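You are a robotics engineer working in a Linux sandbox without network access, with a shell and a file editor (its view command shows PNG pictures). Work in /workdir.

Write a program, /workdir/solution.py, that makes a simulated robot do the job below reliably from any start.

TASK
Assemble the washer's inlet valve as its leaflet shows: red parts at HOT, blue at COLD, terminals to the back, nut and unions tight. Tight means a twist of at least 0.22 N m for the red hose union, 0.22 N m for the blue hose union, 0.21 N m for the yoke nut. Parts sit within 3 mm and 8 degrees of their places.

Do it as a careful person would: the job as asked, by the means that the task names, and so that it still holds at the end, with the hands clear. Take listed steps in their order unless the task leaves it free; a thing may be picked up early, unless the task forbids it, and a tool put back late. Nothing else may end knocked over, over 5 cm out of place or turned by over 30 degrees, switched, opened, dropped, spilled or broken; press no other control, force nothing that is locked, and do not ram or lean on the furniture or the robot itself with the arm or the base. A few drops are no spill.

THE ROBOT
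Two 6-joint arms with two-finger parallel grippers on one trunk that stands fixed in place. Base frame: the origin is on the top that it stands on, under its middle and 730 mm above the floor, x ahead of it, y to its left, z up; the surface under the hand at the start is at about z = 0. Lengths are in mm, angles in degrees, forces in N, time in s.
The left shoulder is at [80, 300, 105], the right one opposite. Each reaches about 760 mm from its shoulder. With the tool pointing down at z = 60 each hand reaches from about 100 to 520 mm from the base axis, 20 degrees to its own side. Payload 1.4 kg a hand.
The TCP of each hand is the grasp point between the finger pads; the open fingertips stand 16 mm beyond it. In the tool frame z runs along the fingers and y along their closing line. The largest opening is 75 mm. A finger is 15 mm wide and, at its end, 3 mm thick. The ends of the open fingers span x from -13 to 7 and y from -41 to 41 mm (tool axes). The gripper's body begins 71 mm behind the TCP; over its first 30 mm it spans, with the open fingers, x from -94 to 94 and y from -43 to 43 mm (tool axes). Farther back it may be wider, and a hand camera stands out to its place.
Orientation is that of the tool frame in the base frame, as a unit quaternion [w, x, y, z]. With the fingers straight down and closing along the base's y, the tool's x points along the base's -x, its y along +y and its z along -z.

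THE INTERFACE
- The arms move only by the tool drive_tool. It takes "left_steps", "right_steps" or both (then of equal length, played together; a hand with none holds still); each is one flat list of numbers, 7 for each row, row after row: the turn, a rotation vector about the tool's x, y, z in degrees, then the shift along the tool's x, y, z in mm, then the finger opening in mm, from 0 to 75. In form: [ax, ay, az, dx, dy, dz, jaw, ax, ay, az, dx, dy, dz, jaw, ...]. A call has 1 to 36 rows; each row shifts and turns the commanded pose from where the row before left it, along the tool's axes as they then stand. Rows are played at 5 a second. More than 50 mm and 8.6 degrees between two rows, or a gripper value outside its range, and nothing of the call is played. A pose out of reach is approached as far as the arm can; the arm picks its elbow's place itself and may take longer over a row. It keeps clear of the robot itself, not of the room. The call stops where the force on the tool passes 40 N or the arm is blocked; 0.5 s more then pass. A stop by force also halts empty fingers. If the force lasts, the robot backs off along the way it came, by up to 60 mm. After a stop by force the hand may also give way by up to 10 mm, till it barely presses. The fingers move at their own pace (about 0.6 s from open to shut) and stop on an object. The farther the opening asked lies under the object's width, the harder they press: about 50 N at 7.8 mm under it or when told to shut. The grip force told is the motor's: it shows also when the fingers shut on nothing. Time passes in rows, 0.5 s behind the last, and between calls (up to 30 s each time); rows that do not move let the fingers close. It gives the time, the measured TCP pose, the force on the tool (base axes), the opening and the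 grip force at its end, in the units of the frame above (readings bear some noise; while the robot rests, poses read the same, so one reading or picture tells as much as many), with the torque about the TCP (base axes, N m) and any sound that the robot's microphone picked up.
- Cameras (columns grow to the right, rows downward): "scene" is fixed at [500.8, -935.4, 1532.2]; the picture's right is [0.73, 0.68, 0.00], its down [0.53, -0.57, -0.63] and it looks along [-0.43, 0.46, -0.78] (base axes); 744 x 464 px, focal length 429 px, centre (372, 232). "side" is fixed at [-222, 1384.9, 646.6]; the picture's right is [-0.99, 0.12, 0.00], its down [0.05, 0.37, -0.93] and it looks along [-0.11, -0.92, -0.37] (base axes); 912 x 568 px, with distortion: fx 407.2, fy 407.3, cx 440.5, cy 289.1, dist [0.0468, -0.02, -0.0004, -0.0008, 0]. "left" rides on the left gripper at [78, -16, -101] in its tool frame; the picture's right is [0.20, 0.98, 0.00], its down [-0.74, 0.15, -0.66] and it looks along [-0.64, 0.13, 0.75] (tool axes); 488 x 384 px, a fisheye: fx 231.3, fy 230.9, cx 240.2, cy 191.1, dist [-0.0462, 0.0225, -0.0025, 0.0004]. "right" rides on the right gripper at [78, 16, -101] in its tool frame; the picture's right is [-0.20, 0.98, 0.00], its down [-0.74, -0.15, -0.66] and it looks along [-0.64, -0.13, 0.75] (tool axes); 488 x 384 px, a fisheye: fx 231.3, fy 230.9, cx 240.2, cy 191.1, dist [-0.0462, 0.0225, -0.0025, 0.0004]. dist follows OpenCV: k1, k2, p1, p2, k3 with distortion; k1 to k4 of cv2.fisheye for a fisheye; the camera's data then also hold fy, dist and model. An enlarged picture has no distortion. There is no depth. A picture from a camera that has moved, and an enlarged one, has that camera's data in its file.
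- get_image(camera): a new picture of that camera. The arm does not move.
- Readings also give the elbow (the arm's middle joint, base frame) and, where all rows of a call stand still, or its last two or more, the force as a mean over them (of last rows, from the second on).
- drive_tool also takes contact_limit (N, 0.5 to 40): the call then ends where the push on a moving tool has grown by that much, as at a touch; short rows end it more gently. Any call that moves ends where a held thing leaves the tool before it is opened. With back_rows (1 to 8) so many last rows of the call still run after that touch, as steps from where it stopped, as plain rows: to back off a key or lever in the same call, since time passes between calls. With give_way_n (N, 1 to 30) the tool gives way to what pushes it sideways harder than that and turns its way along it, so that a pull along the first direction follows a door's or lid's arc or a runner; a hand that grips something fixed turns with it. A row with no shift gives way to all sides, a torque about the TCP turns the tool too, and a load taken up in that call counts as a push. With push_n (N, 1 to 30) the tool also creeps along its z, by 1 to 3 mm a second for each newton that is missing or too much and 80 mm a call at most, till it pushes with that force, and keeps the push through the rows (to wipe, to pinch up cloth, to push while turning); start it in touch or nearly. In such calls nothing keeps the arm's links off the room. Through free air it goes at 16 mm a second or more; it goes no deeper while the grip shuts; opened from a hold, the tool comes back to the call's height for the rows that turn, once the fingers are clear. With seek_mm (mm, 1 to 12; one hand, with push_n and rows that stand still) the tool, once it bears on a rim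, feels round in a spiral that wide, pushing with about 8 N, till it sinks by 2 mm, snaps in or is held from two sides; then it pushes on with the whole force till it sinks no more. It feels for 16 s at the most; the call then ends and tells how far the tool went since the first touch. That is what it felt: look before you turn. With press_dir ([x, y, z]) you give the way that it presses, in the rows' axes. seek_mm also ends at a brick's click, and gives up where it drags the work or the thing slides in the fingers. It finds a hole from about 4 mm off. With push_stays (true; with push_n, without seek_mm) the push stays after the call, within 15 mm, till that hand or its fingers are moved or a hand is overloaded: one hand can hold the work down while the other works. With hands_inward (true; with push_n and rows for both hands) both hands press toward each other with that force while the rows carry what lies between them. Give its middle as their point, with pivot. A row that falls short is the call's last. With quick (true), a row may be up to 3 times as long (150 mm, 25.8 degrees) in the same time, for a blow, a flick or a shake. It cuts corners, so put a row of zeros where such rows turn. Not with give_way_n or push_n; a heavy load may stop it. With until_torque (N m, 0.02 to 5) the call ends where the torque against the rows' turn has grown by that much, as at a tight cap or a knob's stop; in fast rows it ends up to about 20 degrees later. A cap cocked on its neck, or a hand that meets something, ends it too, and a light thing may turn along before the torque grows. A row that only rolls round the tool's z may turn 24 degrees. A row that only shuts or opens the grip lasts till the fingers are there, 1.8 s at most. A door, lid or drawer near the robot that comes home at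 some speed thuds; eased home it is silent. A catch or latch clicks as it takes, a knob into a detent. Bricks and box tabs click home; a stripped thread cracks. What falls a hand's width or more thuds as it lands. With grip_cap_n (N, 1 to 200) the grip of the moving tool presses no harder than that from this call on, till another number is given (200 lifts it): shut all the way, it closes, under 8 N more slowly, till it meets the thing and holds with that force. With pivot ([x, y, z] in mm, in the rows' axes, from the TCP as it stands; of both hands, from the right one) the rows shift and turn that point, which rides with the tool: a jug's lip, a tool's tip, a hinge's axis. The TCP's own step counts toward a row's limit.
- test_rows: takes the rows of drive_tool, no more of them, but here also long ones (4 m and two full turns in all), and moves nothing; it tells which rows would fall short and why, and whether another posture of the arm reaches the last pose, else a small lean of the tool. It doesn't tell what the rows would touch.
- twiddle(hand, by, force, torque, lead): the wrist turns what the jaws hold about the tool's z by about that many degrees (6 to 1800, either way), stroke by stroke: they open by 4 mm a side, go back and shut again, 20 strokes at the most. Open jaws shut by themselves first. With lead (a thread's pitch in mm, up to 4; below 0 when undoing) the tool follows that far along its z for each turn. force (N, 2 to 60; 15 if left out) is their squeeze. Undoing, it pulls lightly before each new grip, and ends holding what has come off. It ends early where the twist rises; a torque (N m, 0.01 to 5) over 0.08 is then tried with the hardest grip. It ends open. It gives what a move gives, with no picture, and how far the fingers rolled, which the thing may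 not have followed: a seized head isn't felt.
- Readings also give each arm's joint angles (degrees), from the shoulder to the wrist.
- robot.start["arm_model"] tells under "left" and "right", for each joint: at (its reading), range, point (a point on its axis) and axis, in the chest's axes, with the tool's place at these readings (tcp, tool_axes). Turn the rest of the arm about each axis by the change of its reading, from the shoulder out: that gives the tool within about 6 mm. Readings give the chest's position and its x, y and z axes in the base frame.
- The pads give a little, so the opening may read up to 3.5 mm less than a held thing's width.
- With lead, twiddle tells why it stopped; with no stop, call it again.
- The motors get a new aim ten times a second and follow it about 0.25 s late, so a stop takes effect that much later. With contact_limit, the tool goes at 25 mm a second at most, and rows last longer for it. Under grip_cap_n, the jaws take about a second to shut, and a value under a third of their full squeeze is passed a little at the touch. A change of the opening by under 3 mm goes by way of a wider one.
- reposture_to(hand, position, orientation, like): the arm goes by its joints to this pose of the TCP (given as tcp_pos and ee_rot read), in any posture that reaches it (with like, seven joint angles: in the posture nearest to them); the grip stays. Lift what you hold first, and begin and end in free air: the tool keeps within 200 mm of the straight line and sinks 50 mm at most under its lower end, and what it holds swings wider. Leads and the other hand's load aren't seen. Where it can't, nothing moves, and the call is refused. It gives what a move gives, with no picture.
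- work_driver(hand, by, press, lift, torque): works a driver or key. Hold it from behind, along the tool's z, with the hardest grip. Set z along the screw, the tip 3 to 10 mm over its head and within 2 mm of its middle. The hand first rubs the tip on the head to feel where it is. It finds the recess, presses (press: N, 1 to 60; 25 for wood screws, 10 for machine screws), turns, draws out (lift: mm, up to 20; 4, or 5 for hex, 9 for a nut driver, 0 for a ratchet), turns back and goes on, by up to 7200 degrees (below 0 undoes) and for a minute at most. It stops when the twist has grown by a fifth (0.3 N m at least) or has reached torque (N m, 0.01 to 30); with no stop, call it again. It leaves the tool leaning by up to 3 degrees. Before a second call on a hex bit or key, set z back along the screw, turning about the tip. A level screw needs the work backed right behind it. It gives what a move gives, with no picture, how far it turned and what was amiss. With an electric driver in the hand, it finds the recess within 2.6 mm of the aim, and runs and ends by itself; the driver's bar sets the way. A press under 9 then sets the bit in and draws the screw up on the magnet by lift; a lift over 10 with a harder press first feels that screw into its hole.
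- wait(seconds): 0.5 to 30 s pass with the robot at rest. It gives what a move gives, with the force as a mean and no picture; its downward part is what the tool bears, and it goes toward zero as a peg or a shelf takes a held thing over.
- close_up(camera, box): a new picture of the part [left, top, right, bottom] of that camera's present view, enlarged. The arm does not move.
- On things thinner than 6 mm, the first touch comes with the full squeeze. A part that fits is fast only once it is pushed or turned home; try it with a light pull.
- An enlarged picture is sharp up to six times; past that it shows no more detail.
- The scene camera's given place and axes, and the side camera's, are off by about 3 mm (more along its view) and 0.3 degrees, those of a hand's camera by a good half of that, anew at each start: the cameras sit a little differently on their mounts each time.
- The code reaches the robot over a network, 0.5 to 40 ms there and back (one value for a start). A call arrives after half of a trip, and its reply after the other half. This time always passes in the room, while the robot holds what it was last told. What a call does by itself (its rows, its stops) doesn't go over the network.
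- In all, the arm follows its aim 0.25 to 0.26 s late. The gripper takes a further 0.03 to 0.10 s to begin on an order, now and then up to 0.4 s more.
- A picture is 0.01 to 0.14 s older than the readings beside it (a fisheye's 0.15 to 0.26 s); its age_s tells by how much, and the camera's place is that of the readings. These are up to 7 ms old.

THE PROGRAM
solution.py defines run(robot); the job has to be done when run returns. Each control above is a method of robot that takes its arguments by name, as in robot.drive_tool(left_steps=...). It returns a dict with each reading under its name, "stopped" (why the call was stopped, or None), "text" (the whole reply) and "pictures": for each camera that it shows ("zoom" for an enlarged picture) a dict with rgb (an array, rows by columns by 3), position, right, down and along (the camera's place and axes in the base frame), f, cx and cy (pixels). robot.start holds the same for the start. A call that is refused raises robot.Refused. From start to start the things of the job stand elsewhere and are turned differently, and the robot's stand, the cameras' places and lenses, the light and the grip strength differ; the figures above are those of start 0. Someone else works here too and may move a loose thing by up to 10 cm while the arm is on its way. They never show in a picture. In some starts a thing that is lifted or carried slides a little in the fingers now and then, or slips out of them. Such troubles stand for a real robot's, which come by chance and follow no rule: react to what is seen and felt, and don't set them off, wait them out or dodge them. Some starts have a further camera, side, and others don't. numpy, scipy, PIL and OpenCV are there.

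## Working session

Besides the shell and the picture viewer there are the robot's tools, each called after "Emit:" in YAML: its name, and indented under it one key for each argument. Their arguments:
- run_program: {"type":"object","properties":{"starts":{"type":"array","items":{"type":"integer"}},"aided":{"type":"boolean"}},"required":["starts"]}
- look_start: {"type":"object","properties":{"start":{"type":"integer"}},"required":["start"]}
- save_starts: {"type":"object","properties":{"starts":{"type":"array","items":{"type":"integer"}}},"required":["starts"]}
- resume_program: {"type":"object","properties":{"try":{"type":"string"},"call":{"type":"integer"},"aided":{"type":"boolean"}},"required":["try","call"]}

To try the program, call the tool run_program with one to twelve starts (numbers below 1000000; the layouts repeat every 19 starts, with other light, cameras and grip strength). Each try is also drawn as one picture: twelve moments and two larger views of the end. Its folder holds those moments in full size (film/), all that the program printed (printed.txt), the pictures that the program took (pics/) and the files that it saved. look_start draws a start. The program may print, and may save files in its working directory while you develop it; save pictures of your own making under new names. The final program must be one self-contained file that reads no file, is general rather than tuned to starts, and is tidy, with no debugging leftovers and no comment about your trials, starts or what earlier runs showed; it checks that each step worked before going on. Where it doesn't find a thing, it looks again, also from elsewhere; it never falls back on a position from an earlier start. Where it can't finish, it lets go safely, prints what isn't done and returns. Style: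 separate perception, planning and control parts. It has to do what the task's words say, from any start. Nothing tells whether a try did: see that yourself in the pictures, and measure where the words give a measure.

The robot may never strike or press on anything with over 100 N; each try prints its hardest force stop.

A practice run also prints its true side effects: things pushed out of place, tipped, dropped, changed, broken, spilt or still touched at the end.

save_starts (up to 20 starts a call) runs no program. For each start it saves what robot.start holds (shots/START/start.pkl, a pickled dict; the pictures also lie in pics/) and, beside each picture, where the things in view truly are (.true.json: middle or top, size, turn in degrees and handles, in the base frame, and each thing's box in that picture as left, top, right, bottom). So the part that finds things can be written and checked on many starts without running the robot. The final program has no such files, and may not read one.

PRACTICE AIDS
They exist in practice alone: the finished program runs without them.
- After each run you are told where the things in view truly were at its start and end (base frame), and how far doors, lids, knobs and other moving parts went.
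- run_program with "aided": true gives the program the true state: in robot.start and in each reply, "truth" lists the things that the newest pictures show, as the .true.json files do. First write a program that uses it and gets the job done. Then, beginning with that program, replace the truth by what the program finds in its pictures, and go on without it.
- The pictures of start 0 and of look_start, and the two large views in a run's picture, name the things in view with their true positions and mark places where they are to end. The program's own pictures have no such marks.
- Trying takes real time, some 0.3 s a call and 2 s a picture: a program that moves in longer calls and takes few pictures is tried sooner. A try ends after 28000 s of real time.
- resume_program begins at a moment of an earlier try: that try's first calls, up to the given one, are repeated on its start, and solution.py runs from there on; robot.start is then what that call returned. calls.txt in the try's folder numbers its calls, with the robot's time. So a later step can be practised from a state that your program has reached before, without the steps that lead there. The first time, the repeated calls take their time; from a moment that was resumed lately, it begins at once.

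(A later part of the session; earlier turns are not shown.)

```bash
cd /workdir && cat src/e_pictures.py src/f_finding.py src/g_calibration.py
```

```text
# =============================================================================
# Perception: views, and fitting a shape to the edges in them
# =============================================================================

class Lens:
    """Projects between a camera's own frame and its pixels."""

    def __init__(self, f, centre, k=None):
        self.f, self.centre, self.k, self.fisheye = np.array(f), np.array(centre), k, k is not None

    @classmethod
    def of(cls, picture):
        f, centre = [picture['f'], picture.get('fy', picture['f'])], np.array([picture['cx'], picture['cy']])
        return cls(f, centre - 0.5, picture['dist']) if picture.get('model') == 'fisheye' else cls(f, centre - 0.2)

    def _bent(self, theta):
        return theta * np.polyval(np.r_[self.k[::-1], 1.0], theta ** 2)

    def project(self, points):
        xy, z = points[..., :2], points[..., 2:]
        if not self.fisheye:
            return self.centre + self.f * xy / np.maximum(z, 1e-3)
        return self.centre + self.f * unit(xy) * self._bent(np.arctan2(norm(xy)[..., None], z))

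    def rays(self, pixels):
        xy = (np.asarray(pixels, float) - self.centre) / self.f
        if not self.fisheye:
            return unit(np.concatenate([xy, np.ones_like(xy[..., :1])], -1))
        theta = r = norm(xy)[..., None]
        for _ in range(8):
            theta = theta + r - self._bent(theta)
        return np.concatenate([unit(xy) * np.sin(theta), np.cos(theta)], -1)


def lab_colours(rgb):
    return cv2.cvtColor(rgb.astype(np.float32) / 255, cv2.COLOR_RGB2Lab)


def colour_gradients(lab, blur):
    """The x and y gradients of lightness and of the two colour channels."""
    smooth = np.dstack([cv2.GaussianBlur(lab[..., 0], (0, 0), blur),
                        cv2.GaussianBlur(lab[..., 1:], (0, 0), max(blur, 1.2))])
    return [cv2.Sobel(smooth, cv2.CV_32F, dx, 1 - dx, scale=0.125) for dx in (1, 0)]


def clarity(gradient):
    """How clear an edge is, from 0 to 1."""
    return gradient ** 2 / (gradient ** 2 + 1)


class View:
    """A picture, where its camera stood, and the (shape, pose) pairs that may block its sight."""

    def __init__(self, rgb, lens, camera, blockers, valid):
        self.rgb, self.lens, self.camera, self.blockers = rgb, lens, camera, blockers
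        self.valid = cv2.erode(np.uint8(valid), np.ones((5, 5)), borderValue=0)
        self._gradients = {}

    @classmethod
    def whole(cls, picture, camera, blockers):
        """The view of a fisheye picture; its corners are dark."""
        lens, (rows, columns) = Lens.of(picture), np.indices(picture['rgb'].shape[:2])
        return cls(picture['rgb'], lens, camera, blockers, np.hypot(columns - lens.centre[0], rows - lens.centre[1]) < 236)

    @classmethod
    def enlarged(cls, picture, camera, blockers, axis, half_angle):
        """The view of an enlarged picture, as if the camera had been turned to look along an axis."""
        R, f = swing(UP, axis), 0.97 * picture['f'] / axis[2] ** 1.5
        size = int(2 * f * np.tan(half_angle))
        lens = Lens([f, f], [size / 2, size / 2])
        pixels = np.float32([[0, 0], [size, 0], [size, size], [0, size]]) / 2 + size / 4
        warp = cv2.getPerspectiveTransform(np.float32(Lens.of(picture).project(lens.rays(pixels) @ R.T)), pixels)
        rgb = cv2.warpPerspective(picture['rgb'], warp, (size, size), flags=cv2.INTER_CUBIC, borderMode=cv2.BORDER_REPLICATE)
        valid = cv2.warpPerspective(np.ones(picture['rgb'].shape[:2], np.uint8), warp, (size, size))
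        return cls(rgb, lens, camera @ pose(R=R), blockers, valid)

    @property
    def eye(self):
        return self.camera[:3, 3]

    def behind(self, blockers):
        view = copy(self)
        view.blockers = self.blockers + blockers
        return view

    def project(self, points):
        return self.lens.project(apply(inverse(self.camera), points))

    def rays(self, pixels):
        return rotate(self.camera, self.lens.rays(pixels))

    def on_level(self, pixels, z):
        rays = self.rays(pixels)
        return self.eye + rays * (z - self.eye[2]) / np.minimum(rays[..., 2:], -1e-3)

    def scale(self, point):
        """Pixels per mm at a point."""
        return self.lens.f[0] / norm(point - self.eye)

    def shows(self, points):
        pixels = np.clip(np.round(self.project(points)), 0, np.array(self.valid.shape[::-1]) - 1).astype(int)
        seen = (self.valid[pixels[:, 1], pixels[:, 0]] > 0) & ((points - self.eye) @ self.camera[:3, 2] > 10)
        for shape, T in self.blockers:
            back = inverse(T)
            seen[seen] = ~shape.hides(apply(back, self.eye), apply(back, points[seen]))
        return seen

    def outline(self, shape, T, spacing):
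        """The visible edges of a shape: points, their pixels, normals there, and lengths in pixels."""
        points, tangents, lengths = shape.edges(apply(inverse(T), self.eye), spacing)
        points, tangents = apply(T, points), rotate(T, tangents)
        seen = self.shows(points)
        pixels = self.project(points[seen])
        along = (self.project(points[seen] + 0.01 * tangents[seen]) - pixels) / 0.01
        return points[seen], pixels, unit(along) @ [[0, 1], [-1, 0]], norm(along) * lengths[seen]

    def edges_across(self, pixels, normals, reach):
        """Along each normal: where edges lie, and how clear each is, from 0 to 1."""
        blur = 0.7 if reach < 5 else 1.2
        if blur not in self._gradients:
            self._gradients[blur] = colour_gradients(lab_colours(self.rgb), blur)
        step = np.clip(reach / 10, 0.25, 1.0)
        offsets = np.arange(-2 * reach, 2 * reach + step, step)
        x, y = np.float32(pixels.T[..., None] + offsets * normals.T[..., None])
        gx, gy = (cv2.remap(g, x, y, cv2.INTER_CUBIC) for g in self._gradients[blur])
        nx, ny = np.float32(normals.T[..., None, None])
        across = norm(gx * nx + gy * ny) * cv2.remap(self.valid, x, y, cv2.INTER_NEAREST)
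        strength = np.maximum(across - norm(gy * nx - gx * ny), 0)[:, 1:-1]
        before, here, after = across[:, :-2], across[:, 1:-1], across[:, 2:]
        peak = (here > before) & (here >= after)
        places = offsets[1:-1] + peak * step * (before - after) / np.minimum(2 * (before + after - 2 * here), -1e-6)
        return places, peak * clarity(strength)


class EdgeSearch:
    """The edges of one view that lie near a shape's outline, and how a step of the shape moves that."""

    def __init__(self, view, shape, T, reach):
        scale = view.scale(apply(T, shape.middle))
        self.reach = np.clip(reach * scale, 2.0, 24.0)
        self.points, pixels, normals, lengths = view.outline(shape, T, max(8 / scale, shape.radius / 40))
        self.weights = np.minimum(lengths / 8, 1)
        moved = view.project(self.points[:, None] + 0.01 * np.eye(3)) - pixels[:, None]
        slopes = np.sum(moved * normals[:, None], 2) / 0.01
        self.jacobian = np.c_[slopes, np.radians(np.cross(self.points - T[:3, 3], slopes))]
        if len(pixels):
            self.places, self.clarity = view.edges_across(pixels, normals, self.reach)

    def pull(self, step, narrowing):
        """Where the edges draw each outline point after a step, how firmly, and how well it lies on one."""
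        spread = max(self.reach * narrowing, 0.6)
        shares = self.clarity * np.exp(-0.5 * ((self.places - (self.jacobian @ step)[:, None]) / spread) ** 2)
        total = shares.sum(1)
        firmness = self.weights * total / (total + 0.15) / spread ** 2
        return (shares * self.places).sum(1) / (total + 1e-9), firmness, shares.max(1)


class Fit:
    """The pose at which a shape best lies on the edges in some views.

    doubt is the covariance of the guess; reaches tell how far edges are sought, pass by pass.
    score is the share of the outline that lies on edges; information is the inverse covariance.
    """

    def __init__(self, shape, guess, views, doubt, reaches=(2.0, 1.0, 0.5, 0.3), start=None):
        self.pose, self.score = guess if start is None else start, 0.0
        self.information = prior = np.linalg.inv(doubt)
        for reach in reaches:
            searches = [EdgeSearch(view, shape, self.pose, reach) for view in views]
            searches = [search for search in searches if search.weights.sum() > 3]
            if not searches:
                self.score = 0.0
                return
            J, step = np.vstack([search.jacobian for search in searches]), np.zeros(6)
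            held_back = prior @ difference(guess, self.pose)
            for narrowing in np.geomspace(1, 0.25, 7):
                targets, firmness, matches = np.hstack([search.pull(step, narrowing) for search in searches])
                self.information = (J.T * firmness) @ J + prior
                step = np.linalg.solve(self.information, (J.T * firmness) @ targets + held_back)
            self.pose = nudged(self.pose, step)
            self.score = np.average(matches, weights=np.hstack([search.weights for search in searches]))


def doubt(shift, angle, axes=np.eye(3)):
    """The covariance of a pose from its standard deviations along and about some axes."""
    basis = np.kron(np.eye(2), axes[:3, :3])
    return basis @ np.diag(np.r_[np.broadcast_to(shift, 3), np.broadcast_to(angle, 3)] ** 2.0) @ basis.T


# =============================================================================
# Perception: finding things
# =============================================================================

def camera_mount(picture, read_tool, opening):
    """The camera's pose in the tool frame, set right by where it sees the fingers."""
    axes = Rotation.from_matrix(np.column_stack([picture[key] for key in ('right', 'down', 'along')])).as_matrix()
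    told = inverse(read_tool) @ pose(picture['position'], axes)
    fit = Fit(fingers(opening), np.eye(4), [View.whole(picture, told, [])], doubt(3, 0.1), (2.5, 1.5, 1, 0.7))
    return inverse(fit.pose) @ told if fit.score > 0.3 else told


CONVINCING = 0.54

# Each paint as the logarithms of its red and of its blue over its green.
PAINTS = {'wood': (0.24, -0.33), 'grey': (0.03, -0.03), 'yellow': (0.2, -0.66), 'orange': (0.62, -0.54),
          'red': (0.85, -0.2), 'blue': (-0.3, 0.4)}


class Clues:
    """A view's edges by direction, and its paints, on a grid of cells; known outlines are left out."""

    CELL, RIM, DIRECTIONS = 0.7, 95, np.arange(0, 180, 15)

    def __init__(self, view, point, known=()):
        self.view, self.cell = view, self.CELL * view.scale(point)
        rgb, valid = (cv2.resize(image, None, fx=1 / self.cell, fy=1 / self.cell, interpolation=cv2.INTER_AREA)
                      for image in (view.rgb, view.valid))
        gx, gy = colour_gradients(lab_colours(rgb), 0.7)
        across = np.float32([norm(gx * cos(a) + gy * sin(a)) for a in self.DIRECTIONS])
        self.size, counted = np.array(valid.shape[::-1]), np.array([valid] * len(across))
        for shape, T in known:
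            _, pixels, normals, _ = view.outline(shape, T, 1.5)
            for cell, direction in zip(self.cells(pixels).tolist(), self.directions(normals)):
                for k in range(direction - 2, direction + 3):
                    cv2.circle(counted[k % len(counted)], cell, 5, 0, -1)
        self.edges = clarity(np.maximum(across - 1.5 * np.roll(across, 6, 0), 0)) * counted
        logs, brightness = np.log(cv2.GaussianBlur(rgb, (0, 0), 0.7) + 6.0), rgb.max(-1)
        nearest = norm((logs[..., ::2] - logs[..., 1:2])[:, :, None] - list(PAINTS.values())).argmin(-1)
        self.paints = {name: nearest == k for k, name in enumerate(PAINTS)}
        grey, dark = self.paints['grey'], brightness < 0.6 * np.percentile(brightness, 75)
        self.paints.update(black=dark, grey=grey & (brightness > 0.4 * np.percentile(brightness, 75)), steel=grey & (brightness > 40))
        layers = [*enumerate(self.edges - 0.25 * counted), *((name, (mask - 0.7) * valid) for name, mask in self.paints.items())]
        self.layers = {key: np.pad(np.float32(layer), self.RIM) for key, layer in layers}

    def cells(self, pixels):
        return np.clip((pixels + 0.5) / self.cell, 0, self.size - 1).astype(int)

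    def directions(self, normals):
        return np.round(heading(normals) / 15).astype(int) % len(self.DIRECTIONS)

    def patches(self, shape, T):
        """Cells, paints and areas of a shape's visible skin. Steel mirrors its surroundings unless it faces up."""
        points, normals, paints = shape.skin
        eye = apply(inverse(T), self.view.eye)
        facing = np.sum(normals * unit(eye - points), 1)
        seen = (facing > 0.3) & ((paints != 'steel') | (rotate(T, normals)[:, 2] > 0.8))
        seen[seen] = ~shape.hides(eye, points[seen]) & self.view.shows(apply(T, points[seen]))
        return self.cells(self.view.project(apply(T, points[seen]))), paints[seen], facing[seen] * PATCH ** 2

    def likeness(self, kind, T):
        """The share of a part's main paint that shows where it should."""
        cells, paints, areas = self.patches(kind.shape, T)
        areas = areas * (paints == kind.paint)
        return self.paints[kind.paint][cells[:, 1], cells[:, 0]] @ areas / max(areas.sum(), 1)

    def painted_area(self, paint, point, radius):
        (x, y), (rows, columns) = self.cells(self.view.project(point)), np.indices(self.size[::-1])
        return self.paints[paint][np.hypot(columns - x, rows - y) < radius / self.CELL].sum() * self.CELL ** 2

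    def slide(self, shape, T, reach):
        """The evidence for a shape at its best place on the same level within reach, and its pose there."""
        view, reach = self.view, min(int(reach / self.CELL), self.RIM)
        _, pixels, normals, lengths = view.outline(shape, T, 2.5)
        cells, paints, areas = self.patches(shape, T)
        total = np.zeros((2 * reach + 1, 2 * reach + 1), np.float32)
        for (x, y), key, weight in zip(np.vstack([self.cells(pixels), cells]) + self.RIM, [*self.directions(normals), *paints],
                                       np.float32(np.r_[lengths / self.cell * self.CELL, 0.1 * areas])):
            total += weight * self.layers[key][y - reach:y + reach + 1, x - reach:x + reach + 1]
        middle, (row, column) = apply(T, shape.middle), np.unravel_index(total.argmax(), total.shape)
        place = view.on_level(view.project(middle) + self.cell * np.array([column - reach, row - reach]), middle[2])
        return total.max(), shifted(T, place - middle)

    def busy_pixels(self):
        """Pixels round which edges run in more than one direction, the busiest first."""
        sums = np.array([cv2.GaussianBlur(np.maximum(layer - 0.3, 0), (0, 0), 5 / self.CELL) for layer in np.float32(self.edges)])
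        busy = sums.sum(0) - np.abs(np.tensordot(np.exp(2j * np.radians(self.DIRECTIONS)), sums, 1))
        rows, columns = np.nonzero((busy > 0.22) & (busy == cv2.dilate(busy, np.ones((21, 21)))))
        return (np.c_[columns, rows][np.argsort(-busy[rows, columns])] + 0.5) * self.cell - 0.5


def best_fit(shape, guess, views, covariance, enough, reaches=(2, 1, 0.5, 0.3)):
    """A fit from the guess; unless that scores enough, also from the likeliest poses within the doubt."""
    best = Fit(shape, guess, views, covariance, reaches)
    reach, scatter = 3 * np.sqrt(np.diag(covariance)[:3].max()), RANDOM.multivariate_normal(np.zeros(6), covariance, 30)
    for view in views:
        if best.score < enough:
            clues = Clues(view, apply(guess, shape.middle))
            slid = [clues.slide(shape, T, reach) for T in [guess, *nudged(guess, scatter)]]
            for _, start in slid[:1] + sorted(slid[1:], key=lambda found: -found[0])[:4]:
                fit = Fit(shape, guess, views, covariance, reaches, start)
                best = fit if fit.score > best.score + 0.02 else best
    return best


def unexplained(view, point, bench):
    """Points round which a view shows more than the fixtures would, the most striking first."""
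    pixels = Clues(view, point, [(VALVE, bench.valve), (BOARD, bench.board), (RESTS, bench.board)]).busy_pixels()
    pixels = pixels[view.behind([bench.leaflet, (STAND, np.eye(4))]).shows(view.on_level(pixels, 0))]
    high, low = view.on_level(pixels, VALVE_TOP + 8), view.on_level(pixels, BOARD_TOP + 10)
    return np.where((bench.ground.height(high) >= VALVE_TOP)[:, None], high, low)


def attitudes(kind, tilts):
    """Poses of a part that cover all its looks at some tilts, each with its lowest point at height 0."""
    spins = np.arange(0, kind.period, min(15, 400 / kind.shape.radius) if kind.period > 15 else 15)
    poses = pose(R=np.array([turn('z', a) @ turn('x', tilt) @ turn('z', b) for tilt in tilts
                             for a in np.linspace(0, 360, int(sin(tilt) * 20) + 1, endpoint=False)
                             for b in (range(0, kind.period, 90) if tilt == 90 else spins - a)]))
    return grounded(kind, poses)


def supported(kind, T, level, ground):
    """Whether there is ground at this level under a part's lowest points."""
    vertices = apply(T, kind.shape.vertices)
    foot = vertices[vertices[:, 2] < vertices[:, 2].min() + 1]
    return level in ground.heights_near(foot.mean(0), 3 + 0.7 * norm(foot - foot.mean(0)).max())


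def guesses(clues, kind, point, ground, standing):
    """The likeliest poses of a part near a point: standing, or else lying or leaning on a ledge."""
    view, shape, found = clues.view, kind.shape, []
    reach = 8 + 0.9 * shape.radius
    levels = ground.heights_near(point, reach + 15) & {0, BOARD_TOP, REST_TOP, VALVE_TOP}
    for level in levels:
        leans = [lean for lean in (20, 42) if level < max(levels) and sin(lean) * shape.radius < 20]
        tilts = [0] if standing else [*kind.rests[1:], *leans]
        for T in raised(attitudes(kind, tilts), level) if tilts else []:
            middle = apply(T, shape.middle)
            evidence, T = clues.slide(shape, shifted(T, view.on_level(view.project(point), middle[2]) - middle), reach)
            if supported(kind, T, level, ground):
                found.append((evidence, T))
    return [T for _, T in sorted(found, key=lambda guess: -guess[0])[:4]]


def recognise(view, point, kinds, bench, known, expected=None, leeway=10):
    """The part that best accounts for what a view shows near a point, beside the known shapes; or None.

    A part that is expected there is known by its outline alone, all others by their paint too.
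    """
    clues = Clues(view.behind(known), point, known + [(VALVE, bench.valve), (BOARD, bench.board)])
    kinds = [kind for kind in kinds
             if clues.painted_area(kind.paint, point, kind.shape.radius + 10) > 0.15 * kind.shape.radius ** 2]

    def appraise(kind, guess, by_outline):
        shape, level = kind.shape, tilt(guess) < 3
        fit = Fit(shape, guess, [clues.view], doubt((3, 3, 1), (0.3, 0.3, 8) if level else 4), (2, 1, 0.6, 0.4))
        evidence, trust = clues.slide(shape, fit.pose, 0)[0], fit.score - (0 if level else 0.12)
        clear = fit.score > 0.4 and evidence > (2 if level else 25) + 0.05 * shape.radius ** 2
        alike = by_outline and trust > CONVINCING or clues.likeness(kind, fit.pose) > np.clip(1 - fit.score, 0.35, 0.55)
        there = norm(view.project(apply(fit.pose, kind.cloud)) - view.project(point)).min() < leeway * view.scale(point)
        return [(evidence * trust, Thing(kind, fit.pose, trust))] if clear and alike and there else []

    found, best = [], None
    for guess in [expected.pose, clues.slide(expected.kind.shape, expected.pose, 8)[1]] if expected else []:
        found += appraise(expected.kind, guess, True)
    for standing in (True, False):
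        for kind in kinds:
            for guess in guesses(clues, kind, point, bench.ground, standing):
                found += appraise(kind, guess, False)
        best = max(found, key=lambda merit_and_thing: merit_and_thing[0], default=(0, None))[1]
        if best and best.trust > CONVINCING:
            break
    return best


def blobs(mask, least):
    stats, middles = cv2.connectedComponentsWithStats(np.uint8(mask))[2:]
    return middles[1:][stats[1:, cv2.CC_STAT_AREA] >= least]


def find_valve(view, shape):
    """Fits the valve's shape wherever a red and a blue patch lie as far apart as the rings of its inlets."""
    r, g, b = np.moveaxis(cv2.GaussianBlur(view.rgb, (0, 0), 0.8) + 1.0, 2, 0)
    reds = view.on_level(blobs((r > 2.0 * g) & (r > 45), 15), VALVE_TOP)
    blues = view.on_level(blobs((b > 1.7 * r) & (b > 45), 15), VALVE_TOP)
    best = None
    for red in reds[norm(reds - view.eye) < 480]:
        for blue in blues[np.abs(norm(blues - red) - 2 * INLET_Y) < 25]:
            guess = pose((red + blue) / 2, turn('z', heading(red - blue) - 90)) @ pose([-INLET_X, 0, 0])
            fit = best_fit(shape, guess, [view], doubt((12, 12, 8), 4), 0.7, (6, 3, 1.5, 1))
            best = fit if best is None or fit.score > best.score else best
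    return best if best is not None and best.score > 0.45 else None


def find_leaflet(views, guess):
    starts = guess @ pose(np.column_stack(grid([0, 20], range(-96, 97, 16), [0])))
    best = max((Fit(LEAFLET, guess, views, doubt((15, 40, 4), (0.5, 1, 3)), (12, 8, 5), start) for start in starts),
               key=lambda fit: fit.score)
    return best if best.score > 0.55 else None


# =============================================================================
# Perception: where the arms truly are, learnt from their sightings of the valve
# =============================================================================

class Calibration:
    """The stand may lean; each arm has joint offsets, joint flex under its weight, and an offset of the tool."""

    USUAL = np.r_[np.zeros(6), 0, 0, 0, 0.5, 1.2, 0, -0.7, 0, 0, 0, 0, 0]
    SPREAD = np.r_[1, 1, 1.5, 2.5, 2.5, 2, 0.01, 0.1, 0.15, 0.5, 0.7, 0.01, 0.7, 0.7, 0.7, 0.3, 0.3, 0.3]

    def __init__(self):
        self.errors = {side: self.USUAL for side in SIDES.values()}
        self.stand, self.valve, self.sightings = np.eye(4), None, []

    def tool(self, side, q):
        """The tool's true pose at these joint readings."""
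        errors = self.errors[side]
        return self.stand @ forward(side, q + errors[:6] + errors[6:12] * weight_torques(q)) @ nudged(np.eye(4), errors[12:])

    def readings(self, side, tool):
        """The joint readings at which the tool truly has this pose."""
        errors = self.errors[side]
        q = joints(side, inverse(self.stand) @ tool @ inverse(nudged(np.eye(4), errors[12:]))) - errors[:6]
        return q - errors[6:12] * weight_torques(q - errors[6:12] * weight_torques(q))

    def learn(self, side, q, fit):
        """Takes in a fit of the valve that was made with the present errors at these joint readings."""
        covariance = 2 * np.linalg.inv(fit.information) + doubt(0.35, 0.12)
        weight = np.linalg.cholesky(np.linalg.inv(covariance)).T
        self.sightings.append((side, q, inverse(self.tool(side, q)) @ fit.pose, weight))
        sides, qs, seen, weights = map(np.array, zip(*self.sightings))

        def adopt(x):
            self.valve = pose([x[0], x[1], VALVE_TOP], turn('z', x[2]))
            self.stand = pose([0, 0, x[3]], rotation(np.r_[x[4:6], 0]))
            self.errors = dict(zip(SIDES.values(), x[6:].reshape(2, -1)))

        def residuals(x):
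            adopt(x)
            out = [x[2:6] / [20, 3, 1, 1]]
            for side, errors in self.errors.items():
                mine = sides == side
                out.append((errors - self.USUAL) / self.SPREAD)
                if mine.any():
                    off = difference(self.tool(side, qs[mine]) @ seen[mine], self.valve)
                    off = (weights[mine] @ off[..., None])[..., 0]
                    out.append((off / (1 + (norm(off)[:, None] / 5) ** 2) ** 0.25).ravel())
            return np.concatenate(out)

        valve = fit.pose if self.valve is None else self.valve
        guess = np.concatenate([valve[:2, 3], [heading(valve[:3, 0]), self.stand[2, 3]],
                                rotation_vector(self.stand[:3, :3])[:2], *self.errors.values()])
        adopt(least_squares(residuals, guess, method='lm', ftol=1e-4, x_scale=1.0).x)
```

```bash
cd /workdir && cat dev/lib.py dev/x6.py dev/tail_log.py dev/ed.py dev/coils.py dev/w24.py dev/w16.py; cat mk.sh build.sh; ls dev runs | head -150
```

```text
import sys,pickle,os,time,glob,json
for f in sorted(glob.glob('/workdir/src/*.py')): exec(compile(open(f).read(),f,'exec'))
from mont import *
np.set_printoptions(precision=2,suppress=True,linewidth=170)
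def load_start(s): return pickle.load(open(f'/workdir/shots/{s%19}/start.pkl','rb'))
class FakeRobot:
    def __init__(s,n): s.start=load_start(n)
def overlay(view,items,scale=1,col=(0,255,0)):
    im=cv2.resize(view.rgb,None,fx=scale,fy=scale,interpolation=cv2.INTER_CUBIC)
    for shape,T in items:
        for u in view.outline(shape,T,3/scale/view.scale(T[:3,3]))[1]:
            x,y=np.round((u+.5)*scale-.5).astype(int); im[y,x]=col
    return im
def truth(s):
    out={}
    for f in glob.glob(f'/workdir/shots/{s%19}/pics/*.true.json'):
        for t in json.load(open(f))['things']: out[(t['name'],tuple(t['centre']))]=t
    return list(out.values())
def load_log(name):
    d=(glob.glob(f'/workdir/runs/{name}')+glob.glob(f'/workdir/runs/{name}*'))[0];D=pickle.load(open(d+'/log.pkl','rb'))
    F=sorted(glob.glob(d+'/pics/*_zoom.png'),key=lambda f:int(os.path.basename(f).split('_')[0]))
    for i,e in enumerate(D['log']): e['file']=F[e.get('zoom',i)]
    return D
def view_of(e,tool=None):
    d=dict(e['data']);d['rgb']=cv2.imdecode(d['rgb'],1) if 'rgb' in d else np.ascontiguousarray(cv2.imread(e['file'])[...,::-1])
    tool=e['tool'] if tool is None else tool
    if 'aimed' not in e:
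        L=Lens([231.,231.],[240.,191.],[-0.0462,0.0225,-0.0025,0.0004]);point,width=e['args'];local=apply(inverse(e['tool']@e['mount']),point)
        half=np.clip(L.f[0]*np.arctan(width/2/norm(local)),41,150);aside=L.project(local)-L.centre
        middle=np.clip(L.centre+unit(aside)*min(norm(aside),265-1.2*half),half,np.array([488,384])-half);e['aimed']=L.rays(middle),1.22*half/231
    return View.enlarged(d,tool@e['mount'],[(fingers(e['opening'],0.5),tool),(PALM,tool)],*e['aimed'])
def recalibrate(D):
    class F: pass
    cal=Calibration();S=D['sightings'];cal.sightings=list(S[:-1]);cal.valve=D['valve']
    side,q,seen,w=S[-1];f=F();f.pose=cal.tool(side,q)@seen;f.information=w.T@w*4
    cal.learn(side,q,f);return cal
def ortho(views,V,z,xs,ys,res=1.0):
    X,Y=np.meshgrid(np.arange(*xs,res),np.arange(*ys,res),indexing='ij')
    P=apply(V,np.stack([X.ravel(),Y.ravel(),0*X.ravel()],1));P[:,2]=z
    best=np.zeros(len(P));out=np.zeros((len(P),3),np.uint8)
    for v in views:
        ok=v.shows(P);d=v.eye-P;q=ok*v.lens.f[0]/norm(d)*unit(d)[:,2]**4
        uv=np.float32(v.project(P)).reshape(*X.shape,2);im=cv2.remap(v.rgb,uv[...,0],uv[...,1],cv2.INTER_LINEAR).reshape(-1,3)
        m=q>best;out[m]=im[m];best[m]=q[m]
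    im=out.reshape(*X.shape,3)[::-1,::-1].copy()
    for x in range(int(np.ceil(xs[0]/50))*50,xs[1],50):
        r=int((xs[1]-x)/res)-1;im[r,::6]=(0,255,0);cv2.putText(im,str(x),(2,r),0,.45,(255,255,0),1)
    for y in range(int(np.ceil(ys[0]/50))*50,ys[1],50):
        c=int((ys[1]-y)/res)-1;im[::6,c]=(0,255,0);cv2.putText(im,str(y),(c,12),0,.45,(255,255,0),1)
    return im
def true_state(*names):
    V = STATION[0].bench.valve
    print('    TRUE', [(t['name'], t['centre'], t['yaw'], t['tilt'], t['foot_top_z']) for t in SPY[0].truth if t['name'] in names and norm(np.array(t['centre']) - V[:3, 3]) < 100])
def _head(job, step): print('==', step.name, clock()); dump()
def _foot(job, r, _, step): print('   seated at', difference(job.bench.fitted(step).pose, job.bench.seat(step))); true_state(step.kind.name, 'valve body')
wrap_method(Job, 'install', _foot, _head)
wrap_method(Job, 'plan', lambda job, tr, _, part, *a: print('   plan', tr.arm.name, 'final' if tr.final else 'staging', 'at', part.pose[:3, 3].round(), 'tilt', round(tilt(part.pose)), 'lean', round(180 - tilt(tr.grip)), 'stroke', tr.stroke, tr.arm.readings_for(part.pose @ tr.grip).round(), tr.arm.readings_for(tr.goal @ tr.grip).round()))
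wrap_method(Arm, 'press', lambda arm, r, T, f, **k: print('     press', k or '', difference(arm.tool, T)[:3], info(arm)), lambda arm, f, **k: arm.tool)
wrap_method(Hands, 'gauge', lambda h, r, _, arm, step: print('    gauge', round(r, 1), difference(arm.load.pose, h.bench.way_in(step, r))[:2], round(tilt(arm.load.pose), 1)))
wrap_method(Arm, 'wriggle', lambda arm, r, T, *a: print('     wriggle', a[0], difference(arm.tool, T)[:3], info(arm)), lambda arm, *a: arm.tool)
wrap_method(Scout, 'survey', lambda s, *a: print('   survey done; missing', [k.name for k in s.bench.missing().elements()], len(s.bench.things), clock()))
_find_leaflet = find_leaflet
def find_leaflet(views, guess):
    f = _find_leaflet(views, guess); print('   leaflet', len(views), f and (round(f.score, 2), difference(f.pose, guess)), clock()); return f
def _probe(hands, r, _, part, step, tr):
    arm = tr.arm; STACK.append('probe')
    for k in range(TODO.get('probe', 0)):
        arm.swivel(hands.bench.seat(step), -2.5, rest=2, **arm.pushing(8))
        if arm.twist_about(hands.bench.seat(step)) > 1.3: break
    STACK.pop()
wrap_method(Hands, 'screw', _probe)
_run = run
def run(robot):
    if 'steps' in TODO: Bench.next_step = lambda self: next((STEPS[i] for i in TODO['steps'] if not self.fitted(STEPS[i])), None)
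    try: _run(Spy(robot))
    except Exception: print(traceback.format_exc())
    print('end', clock()); dump()


# ---- development only ----
import pickle, resource, time, traceback
np.set_printoptions(precision=2, suppress=True, linewidth=170)
LOG, NCALL, CALLS, STACK, T0 = [], [0], [], ['-'], time.time()
say, OUT = print, open('out.txt', 'w')
def print(*a): say(*a, file=OUT, flush=True)
class Spy:
    def __init__(s, robot):
        s.robot, s.start, s.Refused, s.base, s.t = robot, robot.start, robot.Refused, 0, 0
        s.truth = robot.start.get('truth', []); SPY.append(s)
    def __getattr__(s, name):
        def call(**kw):
            NCALL[0] += 1
            s.last = r = getattr(s.robot, name)(**kw)
            if name == 'close_up': ZOOMS[0] += 1
            if 't' in r: s.t = r['t']
            if 'pictures' in r and r['pictures']: s.truth = r.get('truth', [])
            if r.get('stopped'): print('      [%d] stopped:' % (s.base + NCALL[0]), 'touch' if 'as much as was asked' in r['stopped'] else r['stopped'][:110])
            lines = [l for l in r.get('text', '').split('\n') if not l.startswith(('left_', 'right_', 't:', 'chest')) and 'joints allow' not in l and 'stops so far' not in l and l != r.get('stopped')]
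            if lines and name not in ('get_image', 'close_up'): print('      [%d]' % (s.base + NCALL[0]), name, ' | '.join(lines)[:300])
            return r
        return call
SPY, STATION, ZOOMS = [], [], [0]
def info(arm): return f"F {arm.read('contact_force')} M {arm.read('ft_torque')} w {arm.opening} ff {arm.read('finger_force')}"
def wrap_method(cls, name, after=None, before=None, tag=False):
    method = getattr(cls, name)
    def wrapped(self, *a, **k):
        if tag: STACK.append(name)
        try:
            state = before(self, *a, **k) if before else None
            r = method(self, *a, **k)
            if after: after(self, r, state, *a, **k)
            return r
        finally:
            if tag: STACK.pop()
    setattr(cls, name, wrapped)
def _picture(arm, v, _, *a):
    data = dict(list(arm.robot.last['pictures'].values())[0])
    del data['rgb']
    b = STATION[0].bench; o = STATION[0].other(arm)
    LOG.append(dict(zoom=ZOOMS[0] - 1, tag=STACK[-1], data=data, side=arm.side, q=arm.q, opening=arm.opening, mount=arm.mount, tool=arm.tool, call=NCALL[0], t=arm.robot.t,
                    other=(o.q, o.tool, o.opening), valve=b and b.valve, board=b and b.board, leaflet=b and b.leaflet[1], truth=arm.robot.last.get('truth'), args=a, fits=[],
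                    things=b and [(t.kind.name, t.pose, t.step and STEPS.index(t.step)) for t in b.things]))
    v.index = len(LOG) - 1; LOG[-1]['aimed'] = (inverse(arm.tool @ arm.mount) @ v.camera)[:3, 2], np.arctan(v.lens.centre[0] / v.lens.f[0])
wrap_method(Arm, 'close_up', _picture)
wrap_method(Station, '__init__', lambda s, *a: STATION.append(s))
def _line(arm, r, _, goal, *a, **k):
    if STACK[-1] in ('insert', 'set_down', 'screw') or k.get('contact_limit'): print('     line', STACK[-1], difference(arm.tool, goal), info(arm))
wrap_method(Arm, 'line', _line)
wrap_method(Arm, 'squeeze', lambda arm, *a: print('     shut', info(arm)))
wrap_method(Arm, 'swivel', lambda arm, r, T, axis, deg, **k: print('     swivel', round(deg, 1), '->', round(difference(arm.tool, T)[5], 1), 'twist', round(arm.twist_about(axis), 2), info(arm), arm.load and difference(arm.load.pose, axis)[:3]), lambda arm, *a, **k: arm.tool)
_best_fit = best_fit
def best_fit(shape, guess, views, *a):
    f = _best_fit(shape, guess, views, *a)
    name = ([k.name for k in KINDS if k.shape is shape] + ['valve'])[0]
    idx = [getattr(v, 'index', -1) for v in views]
    print('    fit', STACK[-1], name, idx, round(f.score, 2), difference(f.pose, guess))
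    for v in views:
        if hasattr(v, 'index'): LOG[v.index]['fits'].append((name, f.pose, v.camera, f.score, idx))
    return f
_recognise = recognise
def recognise(view, point, kinds, bench, known, hints=None, leeway=10):
    t = time.time(); f = _recognise(view, point, kinds, bench, known, hints, leeway); r = f and (f.kind, f.pose); e = LOG[view.index]; e['found'] = r and (r[0].name, r[1]); e['kinds'] = [k.name for k in kinds]; e['hints'] = hints and hints.pose
    if r: e['fits'].append((r[0].name, r[1], view.camera, f.trust, [view.index]))
    print('    recognise', view.index, point.round(), r and (r[0].name, r[1][:3, 3].round(1), round(tilt(r[1])), round(float(e['fits'][-1][3]), 2)), f'{time.time() - t:.1f}s')
    return f
def _anch(self, arm, part, width, f=Scout.anchored_view):
    c, V = arm.correction, self.bench.valve; v = f(self, arm, part, width)
    print('    anchor', arm.name, v.index, difference(arm.correction @ inverse(c) @ V, V), 'VALVE MOVED %s' % difference(self.bench.valve, V) if V is not self.bench.valve else '')
    return v
Scout.anchored_view = _anch
for _n in ('get_bearings', 'survey', 'examine', 'confirm', 'find_again'): wrap_method(Scout, _n, tag=True)
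for _n in ('install', 'check_base', 'recover'): wrap_method(Job, _n, tag=True)
for _n in ('pick', 'check_load', 'set_down', 'insert', 'withdraw', 'screw'): wrap_method(Hands, _n, tag=True)
def clock(): return f'call {NCALL[0]} t {SPY[0].t} real {time.time() - T0:.0f} cpu {time.process_time():.0f} pics {len(LOG)} MB {resource.getrusage(0).ru_maxrss // 1000}'
def dump(**more):
    pickle.dump(dict(log=LOG, **more), open('log.pkl', 'wb'))
def edit(p,*pairs):
    p='/workdir/'+p;s=open(p).read()
    for a,b in pairs:
        assert s.count(a)>=1,(p,a)
        s=s.replace(a,b)
    open(p,'w').write(s)
def cut(p,a,b,new):
    p='/workdir/'+p;s=open(p).read();i=s.index(a);j=s.index(b,i+1) if b else len(s)
    open(p,'w').write(s[:i]+new+s[j:])
from lib import *
# how the coils' and the valve's true headings change through a run
for name in sys.argv[1:]:
    L=load_log(name)['log'];last={};out=[]
    for i,e in enumerate(L):
        n=sum(s is not None for _,_,s in e['things'] or [])
        for t in e['truth'] or []:
            if ('coil' in t['name'] or t['name']=='valve body') and 58<t['centre'][2]<(90 if 'yoke' in t['name'] else 71) and n>=6:
                k=t['name'].split()[-1][:4] if 'yoke' in t['name'] else t['name'][:3]
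                if abs(last.get(k,999)-t['yaw'])>=2: out.append(f"{k}@{i}/s{n}{e['tag'][:3]}:{t['yaw']:.0f}");last[k]=t['yaw']
    print(name,' '.join(out))
from w16 import *
L=load_log('038_start45')['log']
for i in range(17,len(L)):
    e=L[i]
    if i==17 or norm(e['q']-L[i-1]['q'])>1: print(i,e['side'],e['q'].round(),e['tool'][:3,3].round(),e['other'][0].round())
st=station_at('038_start45',7,len(L)-1);arm=st.arms[0];goal=st.PARKED
relief=st.relief(arm)
ends=np.array([arm.q,goal]);tools,load=arm.tool_at(ends),arm.load_cloud();tips=np.vstack([fingers(10).vertices,load]);print(freedom(1,ends))
for height in (0, *(TALLEST_LOOSE + np.array([8, 25, 45, 70, 100, 140]))):
    lifts = np.maximum(height - apply(tools, tips)[..., 2].min(1), 0)
    above = np.where(lifts[:, None] > 1, within_limits(arm.readings_for(raised(tools, lifts))), ends)
    out=[]
    for a,c in ((ends[0],above[0]),above,(above[1],ends[1])):
        path=arm.tool_at(between(a,c));out.append(hand_clearance(relief,1,path,10))
    print(height,out[1],above[1].round())
from feas import *
def from_log(name,i=-1):
    e=load_log(name)['log'][i];b=Bench(e['valve']);b.board=e['board'];b.place_leaflet(e['leaflet'] if 'leaflet' in e else b.board@BEHIND_BOARD,7)
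    for n,T,s in e['things']:
        t=Thing(KN[n],T,.7);t.step=None if s is None else STEPS[s];b.things.append(t)
    return b
if __name__=='__main__':
  for name,s in (('027_start7',7),('027_start15',15)):
    b=from_log(name,100);st=Station(Kin(s));st.bench=b
    for p in b.things:
        if tilt(p.pose)>8:
            step=[x for x in STEPS if x.kind is p.kind][0]
            print(s,p.kind.name,p.middle.round(),round(tilt(p.pose)),'axis heading',round(heading(p.pose[:3,2])),chain(st,b,p,step))
            if s==7 and 'union' in p.kind.name:
                arm=st.arms[0];rel=Relief(b.shapes(without=p));tools=(p.pose@spin(SPINS)@p.kind.grips[:,None]).reshape(-1,4,4)
                tools=tools[(180-tilt(tools)<60)&(np.abs(tools[:,2,1])<.5)];q=arm.readings_for(tools);ok=joint_room(q)>2;tools,q=tools[ok],q[ok]
                c=hand_clearance(rel,1,tools,43,-.5);f=freedom(1,q);f2=freedom(1,arm.readings_for(backed_off(tools,40)))
                for i in np.argsort(-np.minimum(f,f2)+100*(c<1))[:12]: print('   ',q[i].round(),round(180-tilt(tools[i])),c[i],f[i].round(1),f2[i].round(1),joint_room(q[i]).round())
def station_at(name,s,i):
    e=load_log(name)['log'][i];k=Kin(s);st=Station(k);st.bench=from_log(name,i)
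    for arm in st.arms:
        q,tool,w=(e['q'],e['tool'],e['opening']) if arm.side==e['side'] else e['other']
        T=forward(arm.side,q);k.r[arm.name+'_tcp_pos']=T[:3,3];k.r[arm.name+'_ee_rot']=np.roll(Rotation.from_matrix(T[:3,:3]).as_quat(),1);k.r[arm.name+'_gripper_width']=w
        arm.reading=k.r;arm.jaw=w;arm.correction=tool@inverse(arm.tool)
    return st
#!/bin/bash
# mk.sh TAIL 'todo' [snapshot file]
cd /workdir; python3 - "$@" <<'P' > /tmp/conf.py
import sys,base64,zlib,pickle
print('TODO =',sys.argv[2])
if len(sys.argv)>3:
    b=open(sys.argv[3],'rb').read();print('SNAP =',repr(base64.b64encode(zlib.compress(b))));print('call',pickle.loads(b)['call'],file=sys.stderr)
P
./build.sh dev/tail_log.py $1 /tmp/conf.py
#!/bin/bash
cd /workdir; cat src/*.py "$@" > solution.py; python3 -c "compile(open('solution.py').read(),'s','exec')"; wc -l solution.py
dev:
base0.py
bundle.py
coils.py
data.py
det.py
ed.py
eng.py
feas.py
kin0.py
kin1.py
lib.py
lint.py
m1.py
mont.py
p1.py
parts0.py
pm.py
refine.py
show.py
sim.py
t1.py
t2.py
t3.py
t4.py
t5.py
t6.py
t7.py
t8.py
tail_log.py
u1.py
u2.py
u3.py
u4.py
util0.py
v1.py
v2.py
v3.py
v4.py
w1.py
w10.py
w11.py
w12.py
w13.py
w14.py
w15.py
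w16.py
w17.py
w18.py
w19.py
w2.py
w20.py
w21.py
w22.py
w23.py
w24.py
w3.py
w4.py
w5.py
w6.py
w7.py
w8.py
w9.py
x1.py
x10.py
x11.py
x2.py
x3.py
x4.py
x5.py
x6.py
x7.py
x8.py
x9.py

runs:
002_start8
003_start0
004_start0
005_start0
006_start7
007_start8
008_start0
009_start4
010_start12
011_start12
011_start5
012_start5
013_start5
014_start5
015_start5
016_start12
016_start4
016_start5
017_start5
018_start12
018_start4
018_start5
019_start5
020_start5
021_start16
021_start4
021_start5
022_start0
022_start1
022_start10
022_start11
022_start12
022_start13
022_start2
022_start3
022_start6
022_start7
022_start8
022_start9
023_start14
023_start15
023_start17
023_start18
024_start16
024_start4
024_start5
025_start12
025_start16
025_start4
025_start5
026_start12
026_start16
026_start4
026_start5
027_start0
027_start10
027_start15
027_start2
027_start3
027_start5
027_start7
027_start8
028_start12
028_start4
029_start7
030_start10
030_start2
031_start1
031_start14
031_start2
031_start5
032_start1
032_start14
032_start2
```

```bash
cd /workdir/dev && export OMP_NUM_THREADS=1 OPENBLAS_NUM_THREADS=1; python3 coils.py $(ls ../runs | grep '^03[68]_'); cat show.py; python3 show.py 038_start41/209,210 038_start49/220,221 -c 2 -s 600
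```

```text
036_start20 val@150/s6che:-90 red@154/s6ins:-90 blu@166/s7ins:-90 yoke@175/s8ins:-90 blu@200/s9ins:-92 yoke@200/s9ins:-92
036_start25 val@150/s6con:-90 red@157/s6ins:-90 blu@171/s7ins:-90 yoke@180/s8ins:-89 yoke@201/s9scr:-87 yoke@203/s9scr:-89
036_start27 red@171/s6ins:-91 blu@182/s7ins:-89 yoke@191/s8ins:-90 red@237/s9ins:-93 blu@237/s9ins:-91
036_start28 red@155/s6ins:-90 blu@172/s7ins:-90 yoke@183/s8ins:-90 red@208/s9scr:-88 blu@208/s9scr:-88 yoke@208/s9scr:-88 yoke@220/s9ins:-90
036_start30 
036_start32 val@154/s6che:-90 red@158/s6ins:-90 blu@173/s7ins:-90 yoke@182/s8ins:-90 red@211/s9ins:-92 blu@275/s14ins:-92
038_start38 red@172/s6ins:-90 blu@187/s7ins:-91 yoke@196/s8ins:-90 blu@234/s9ins:-93
038_start41 red@181/s6ins:-91 blu@195/s7ins:-90 red@207/s8ins:-93 blu@207/s8ins:-99 yoke@207/s8ins:-90 red@238/s9ins:-95 blu@238/s9ins:-101 yoke@238/s9ins:-92
038_start42 red@163/s6ins:-90 blu@178/s7ins:-90 red@189/s8ins:-93 blu@189/s8ins:-95 yoke@189/s8ins:-90 yoke@210/s9scr:-88 yoke@214/s9ins:-90
038_start45 
038_start48 red@147/s6ins:-91 blu@159/s7ins:-90 yoke@168/s8ins:-90 red@193/s9ins:-93 blu@193/s9ins:-92 yoke@193/s9ins:-92
038_start49 val@190/s6che:-90 red@194/s6ins:-90 blu@206/s7ins:-89 red@218/s8ins:-78 yoke@218/s8ins:-91 red@241/s9ins:-80 blu@241/s9ins:-91
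038_start50 red@144/s6ins:-91 blu@159/s7ins:-91 yoke@168/s8ins:-90 blu@193/s9ins:-93 yoke@193/s9ins:-92 red@255/s14scr:-93
038_start52 red@155/s6ins:-90 blu@170/s7ins:-90 yoke@179/s8ins:-90
038_start53 red@189/s6ins:-90 blu@205/s7ins:-91 yoke@224/s8ins:-90 yoke@247/s9scr:-92
038_start54 val@143/s6con:-90 red@150/s6ins:-91 blu@161/s7ins:-90 yoke@171/s8ins:-90
038_start55 red@166/s6ins:-91 blu@180/s7ins:-91 yoke@189/s8ins:-90 yoke@210/s9scr:-88 yoke@212/s9scr:-90 blu@214/s9ins:-93 yoke@302/s15ins:-92
038_start56 red@163/s6ins:-90 blu@177/s7ins:-90 yoke@187/s8ins:-90 yoke@214/s9scr:-88 yoke@218/s9ins:-90
from lib import *
# show.py run/i,j:k run/... [-c cols] [-s size] [-n]
A=sys.argv[1:];opt=lambda f,d:int(A[A.index(f)+1]) if f in A else d
SH={k.name:k.shape for k in KINDS};SH['valve']=VALVE
ims=[];lab=[]
for arg in [a for a in A if 'start' in a]:
    run,_,ids=arg.partition('/');L=load_log(run)['log']
    if not ids:
        print(' '.join(f"{i}:{e['tag']}"+('/'+e['fits'][-1][0].split()[-1][:5] if e.get('fits') else '') for i,e in enumerate(L)));continue
    for a in ids.split(','):
        for i in (range(*map(int,a.split(':'))) if ':' in a else [int(a)]):
            e=L[i];v=view_of(e)
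            im=overlay(v,[(SH[n],v.camera@inverse(cam)@T) for n,T,cam,*_ in e['fits'][-2:] if '-n' not in A])*v.valid[...,None]
            h,w=im.shape[:2];m=min(h,w,560);im=im[(h-m)//2:(h+m)//2,(w-m)//2:(w+m)//2]
            ims.append(im);lab.append(f"{run[-2:]}/{i} {e['tag']} "+' '.join(f'{f[3]:.2f}' for f in e['fits'][-2:]))
if ims: mont(ims,opt('-c',4),size=opt('-s',400),labels=lab)
```

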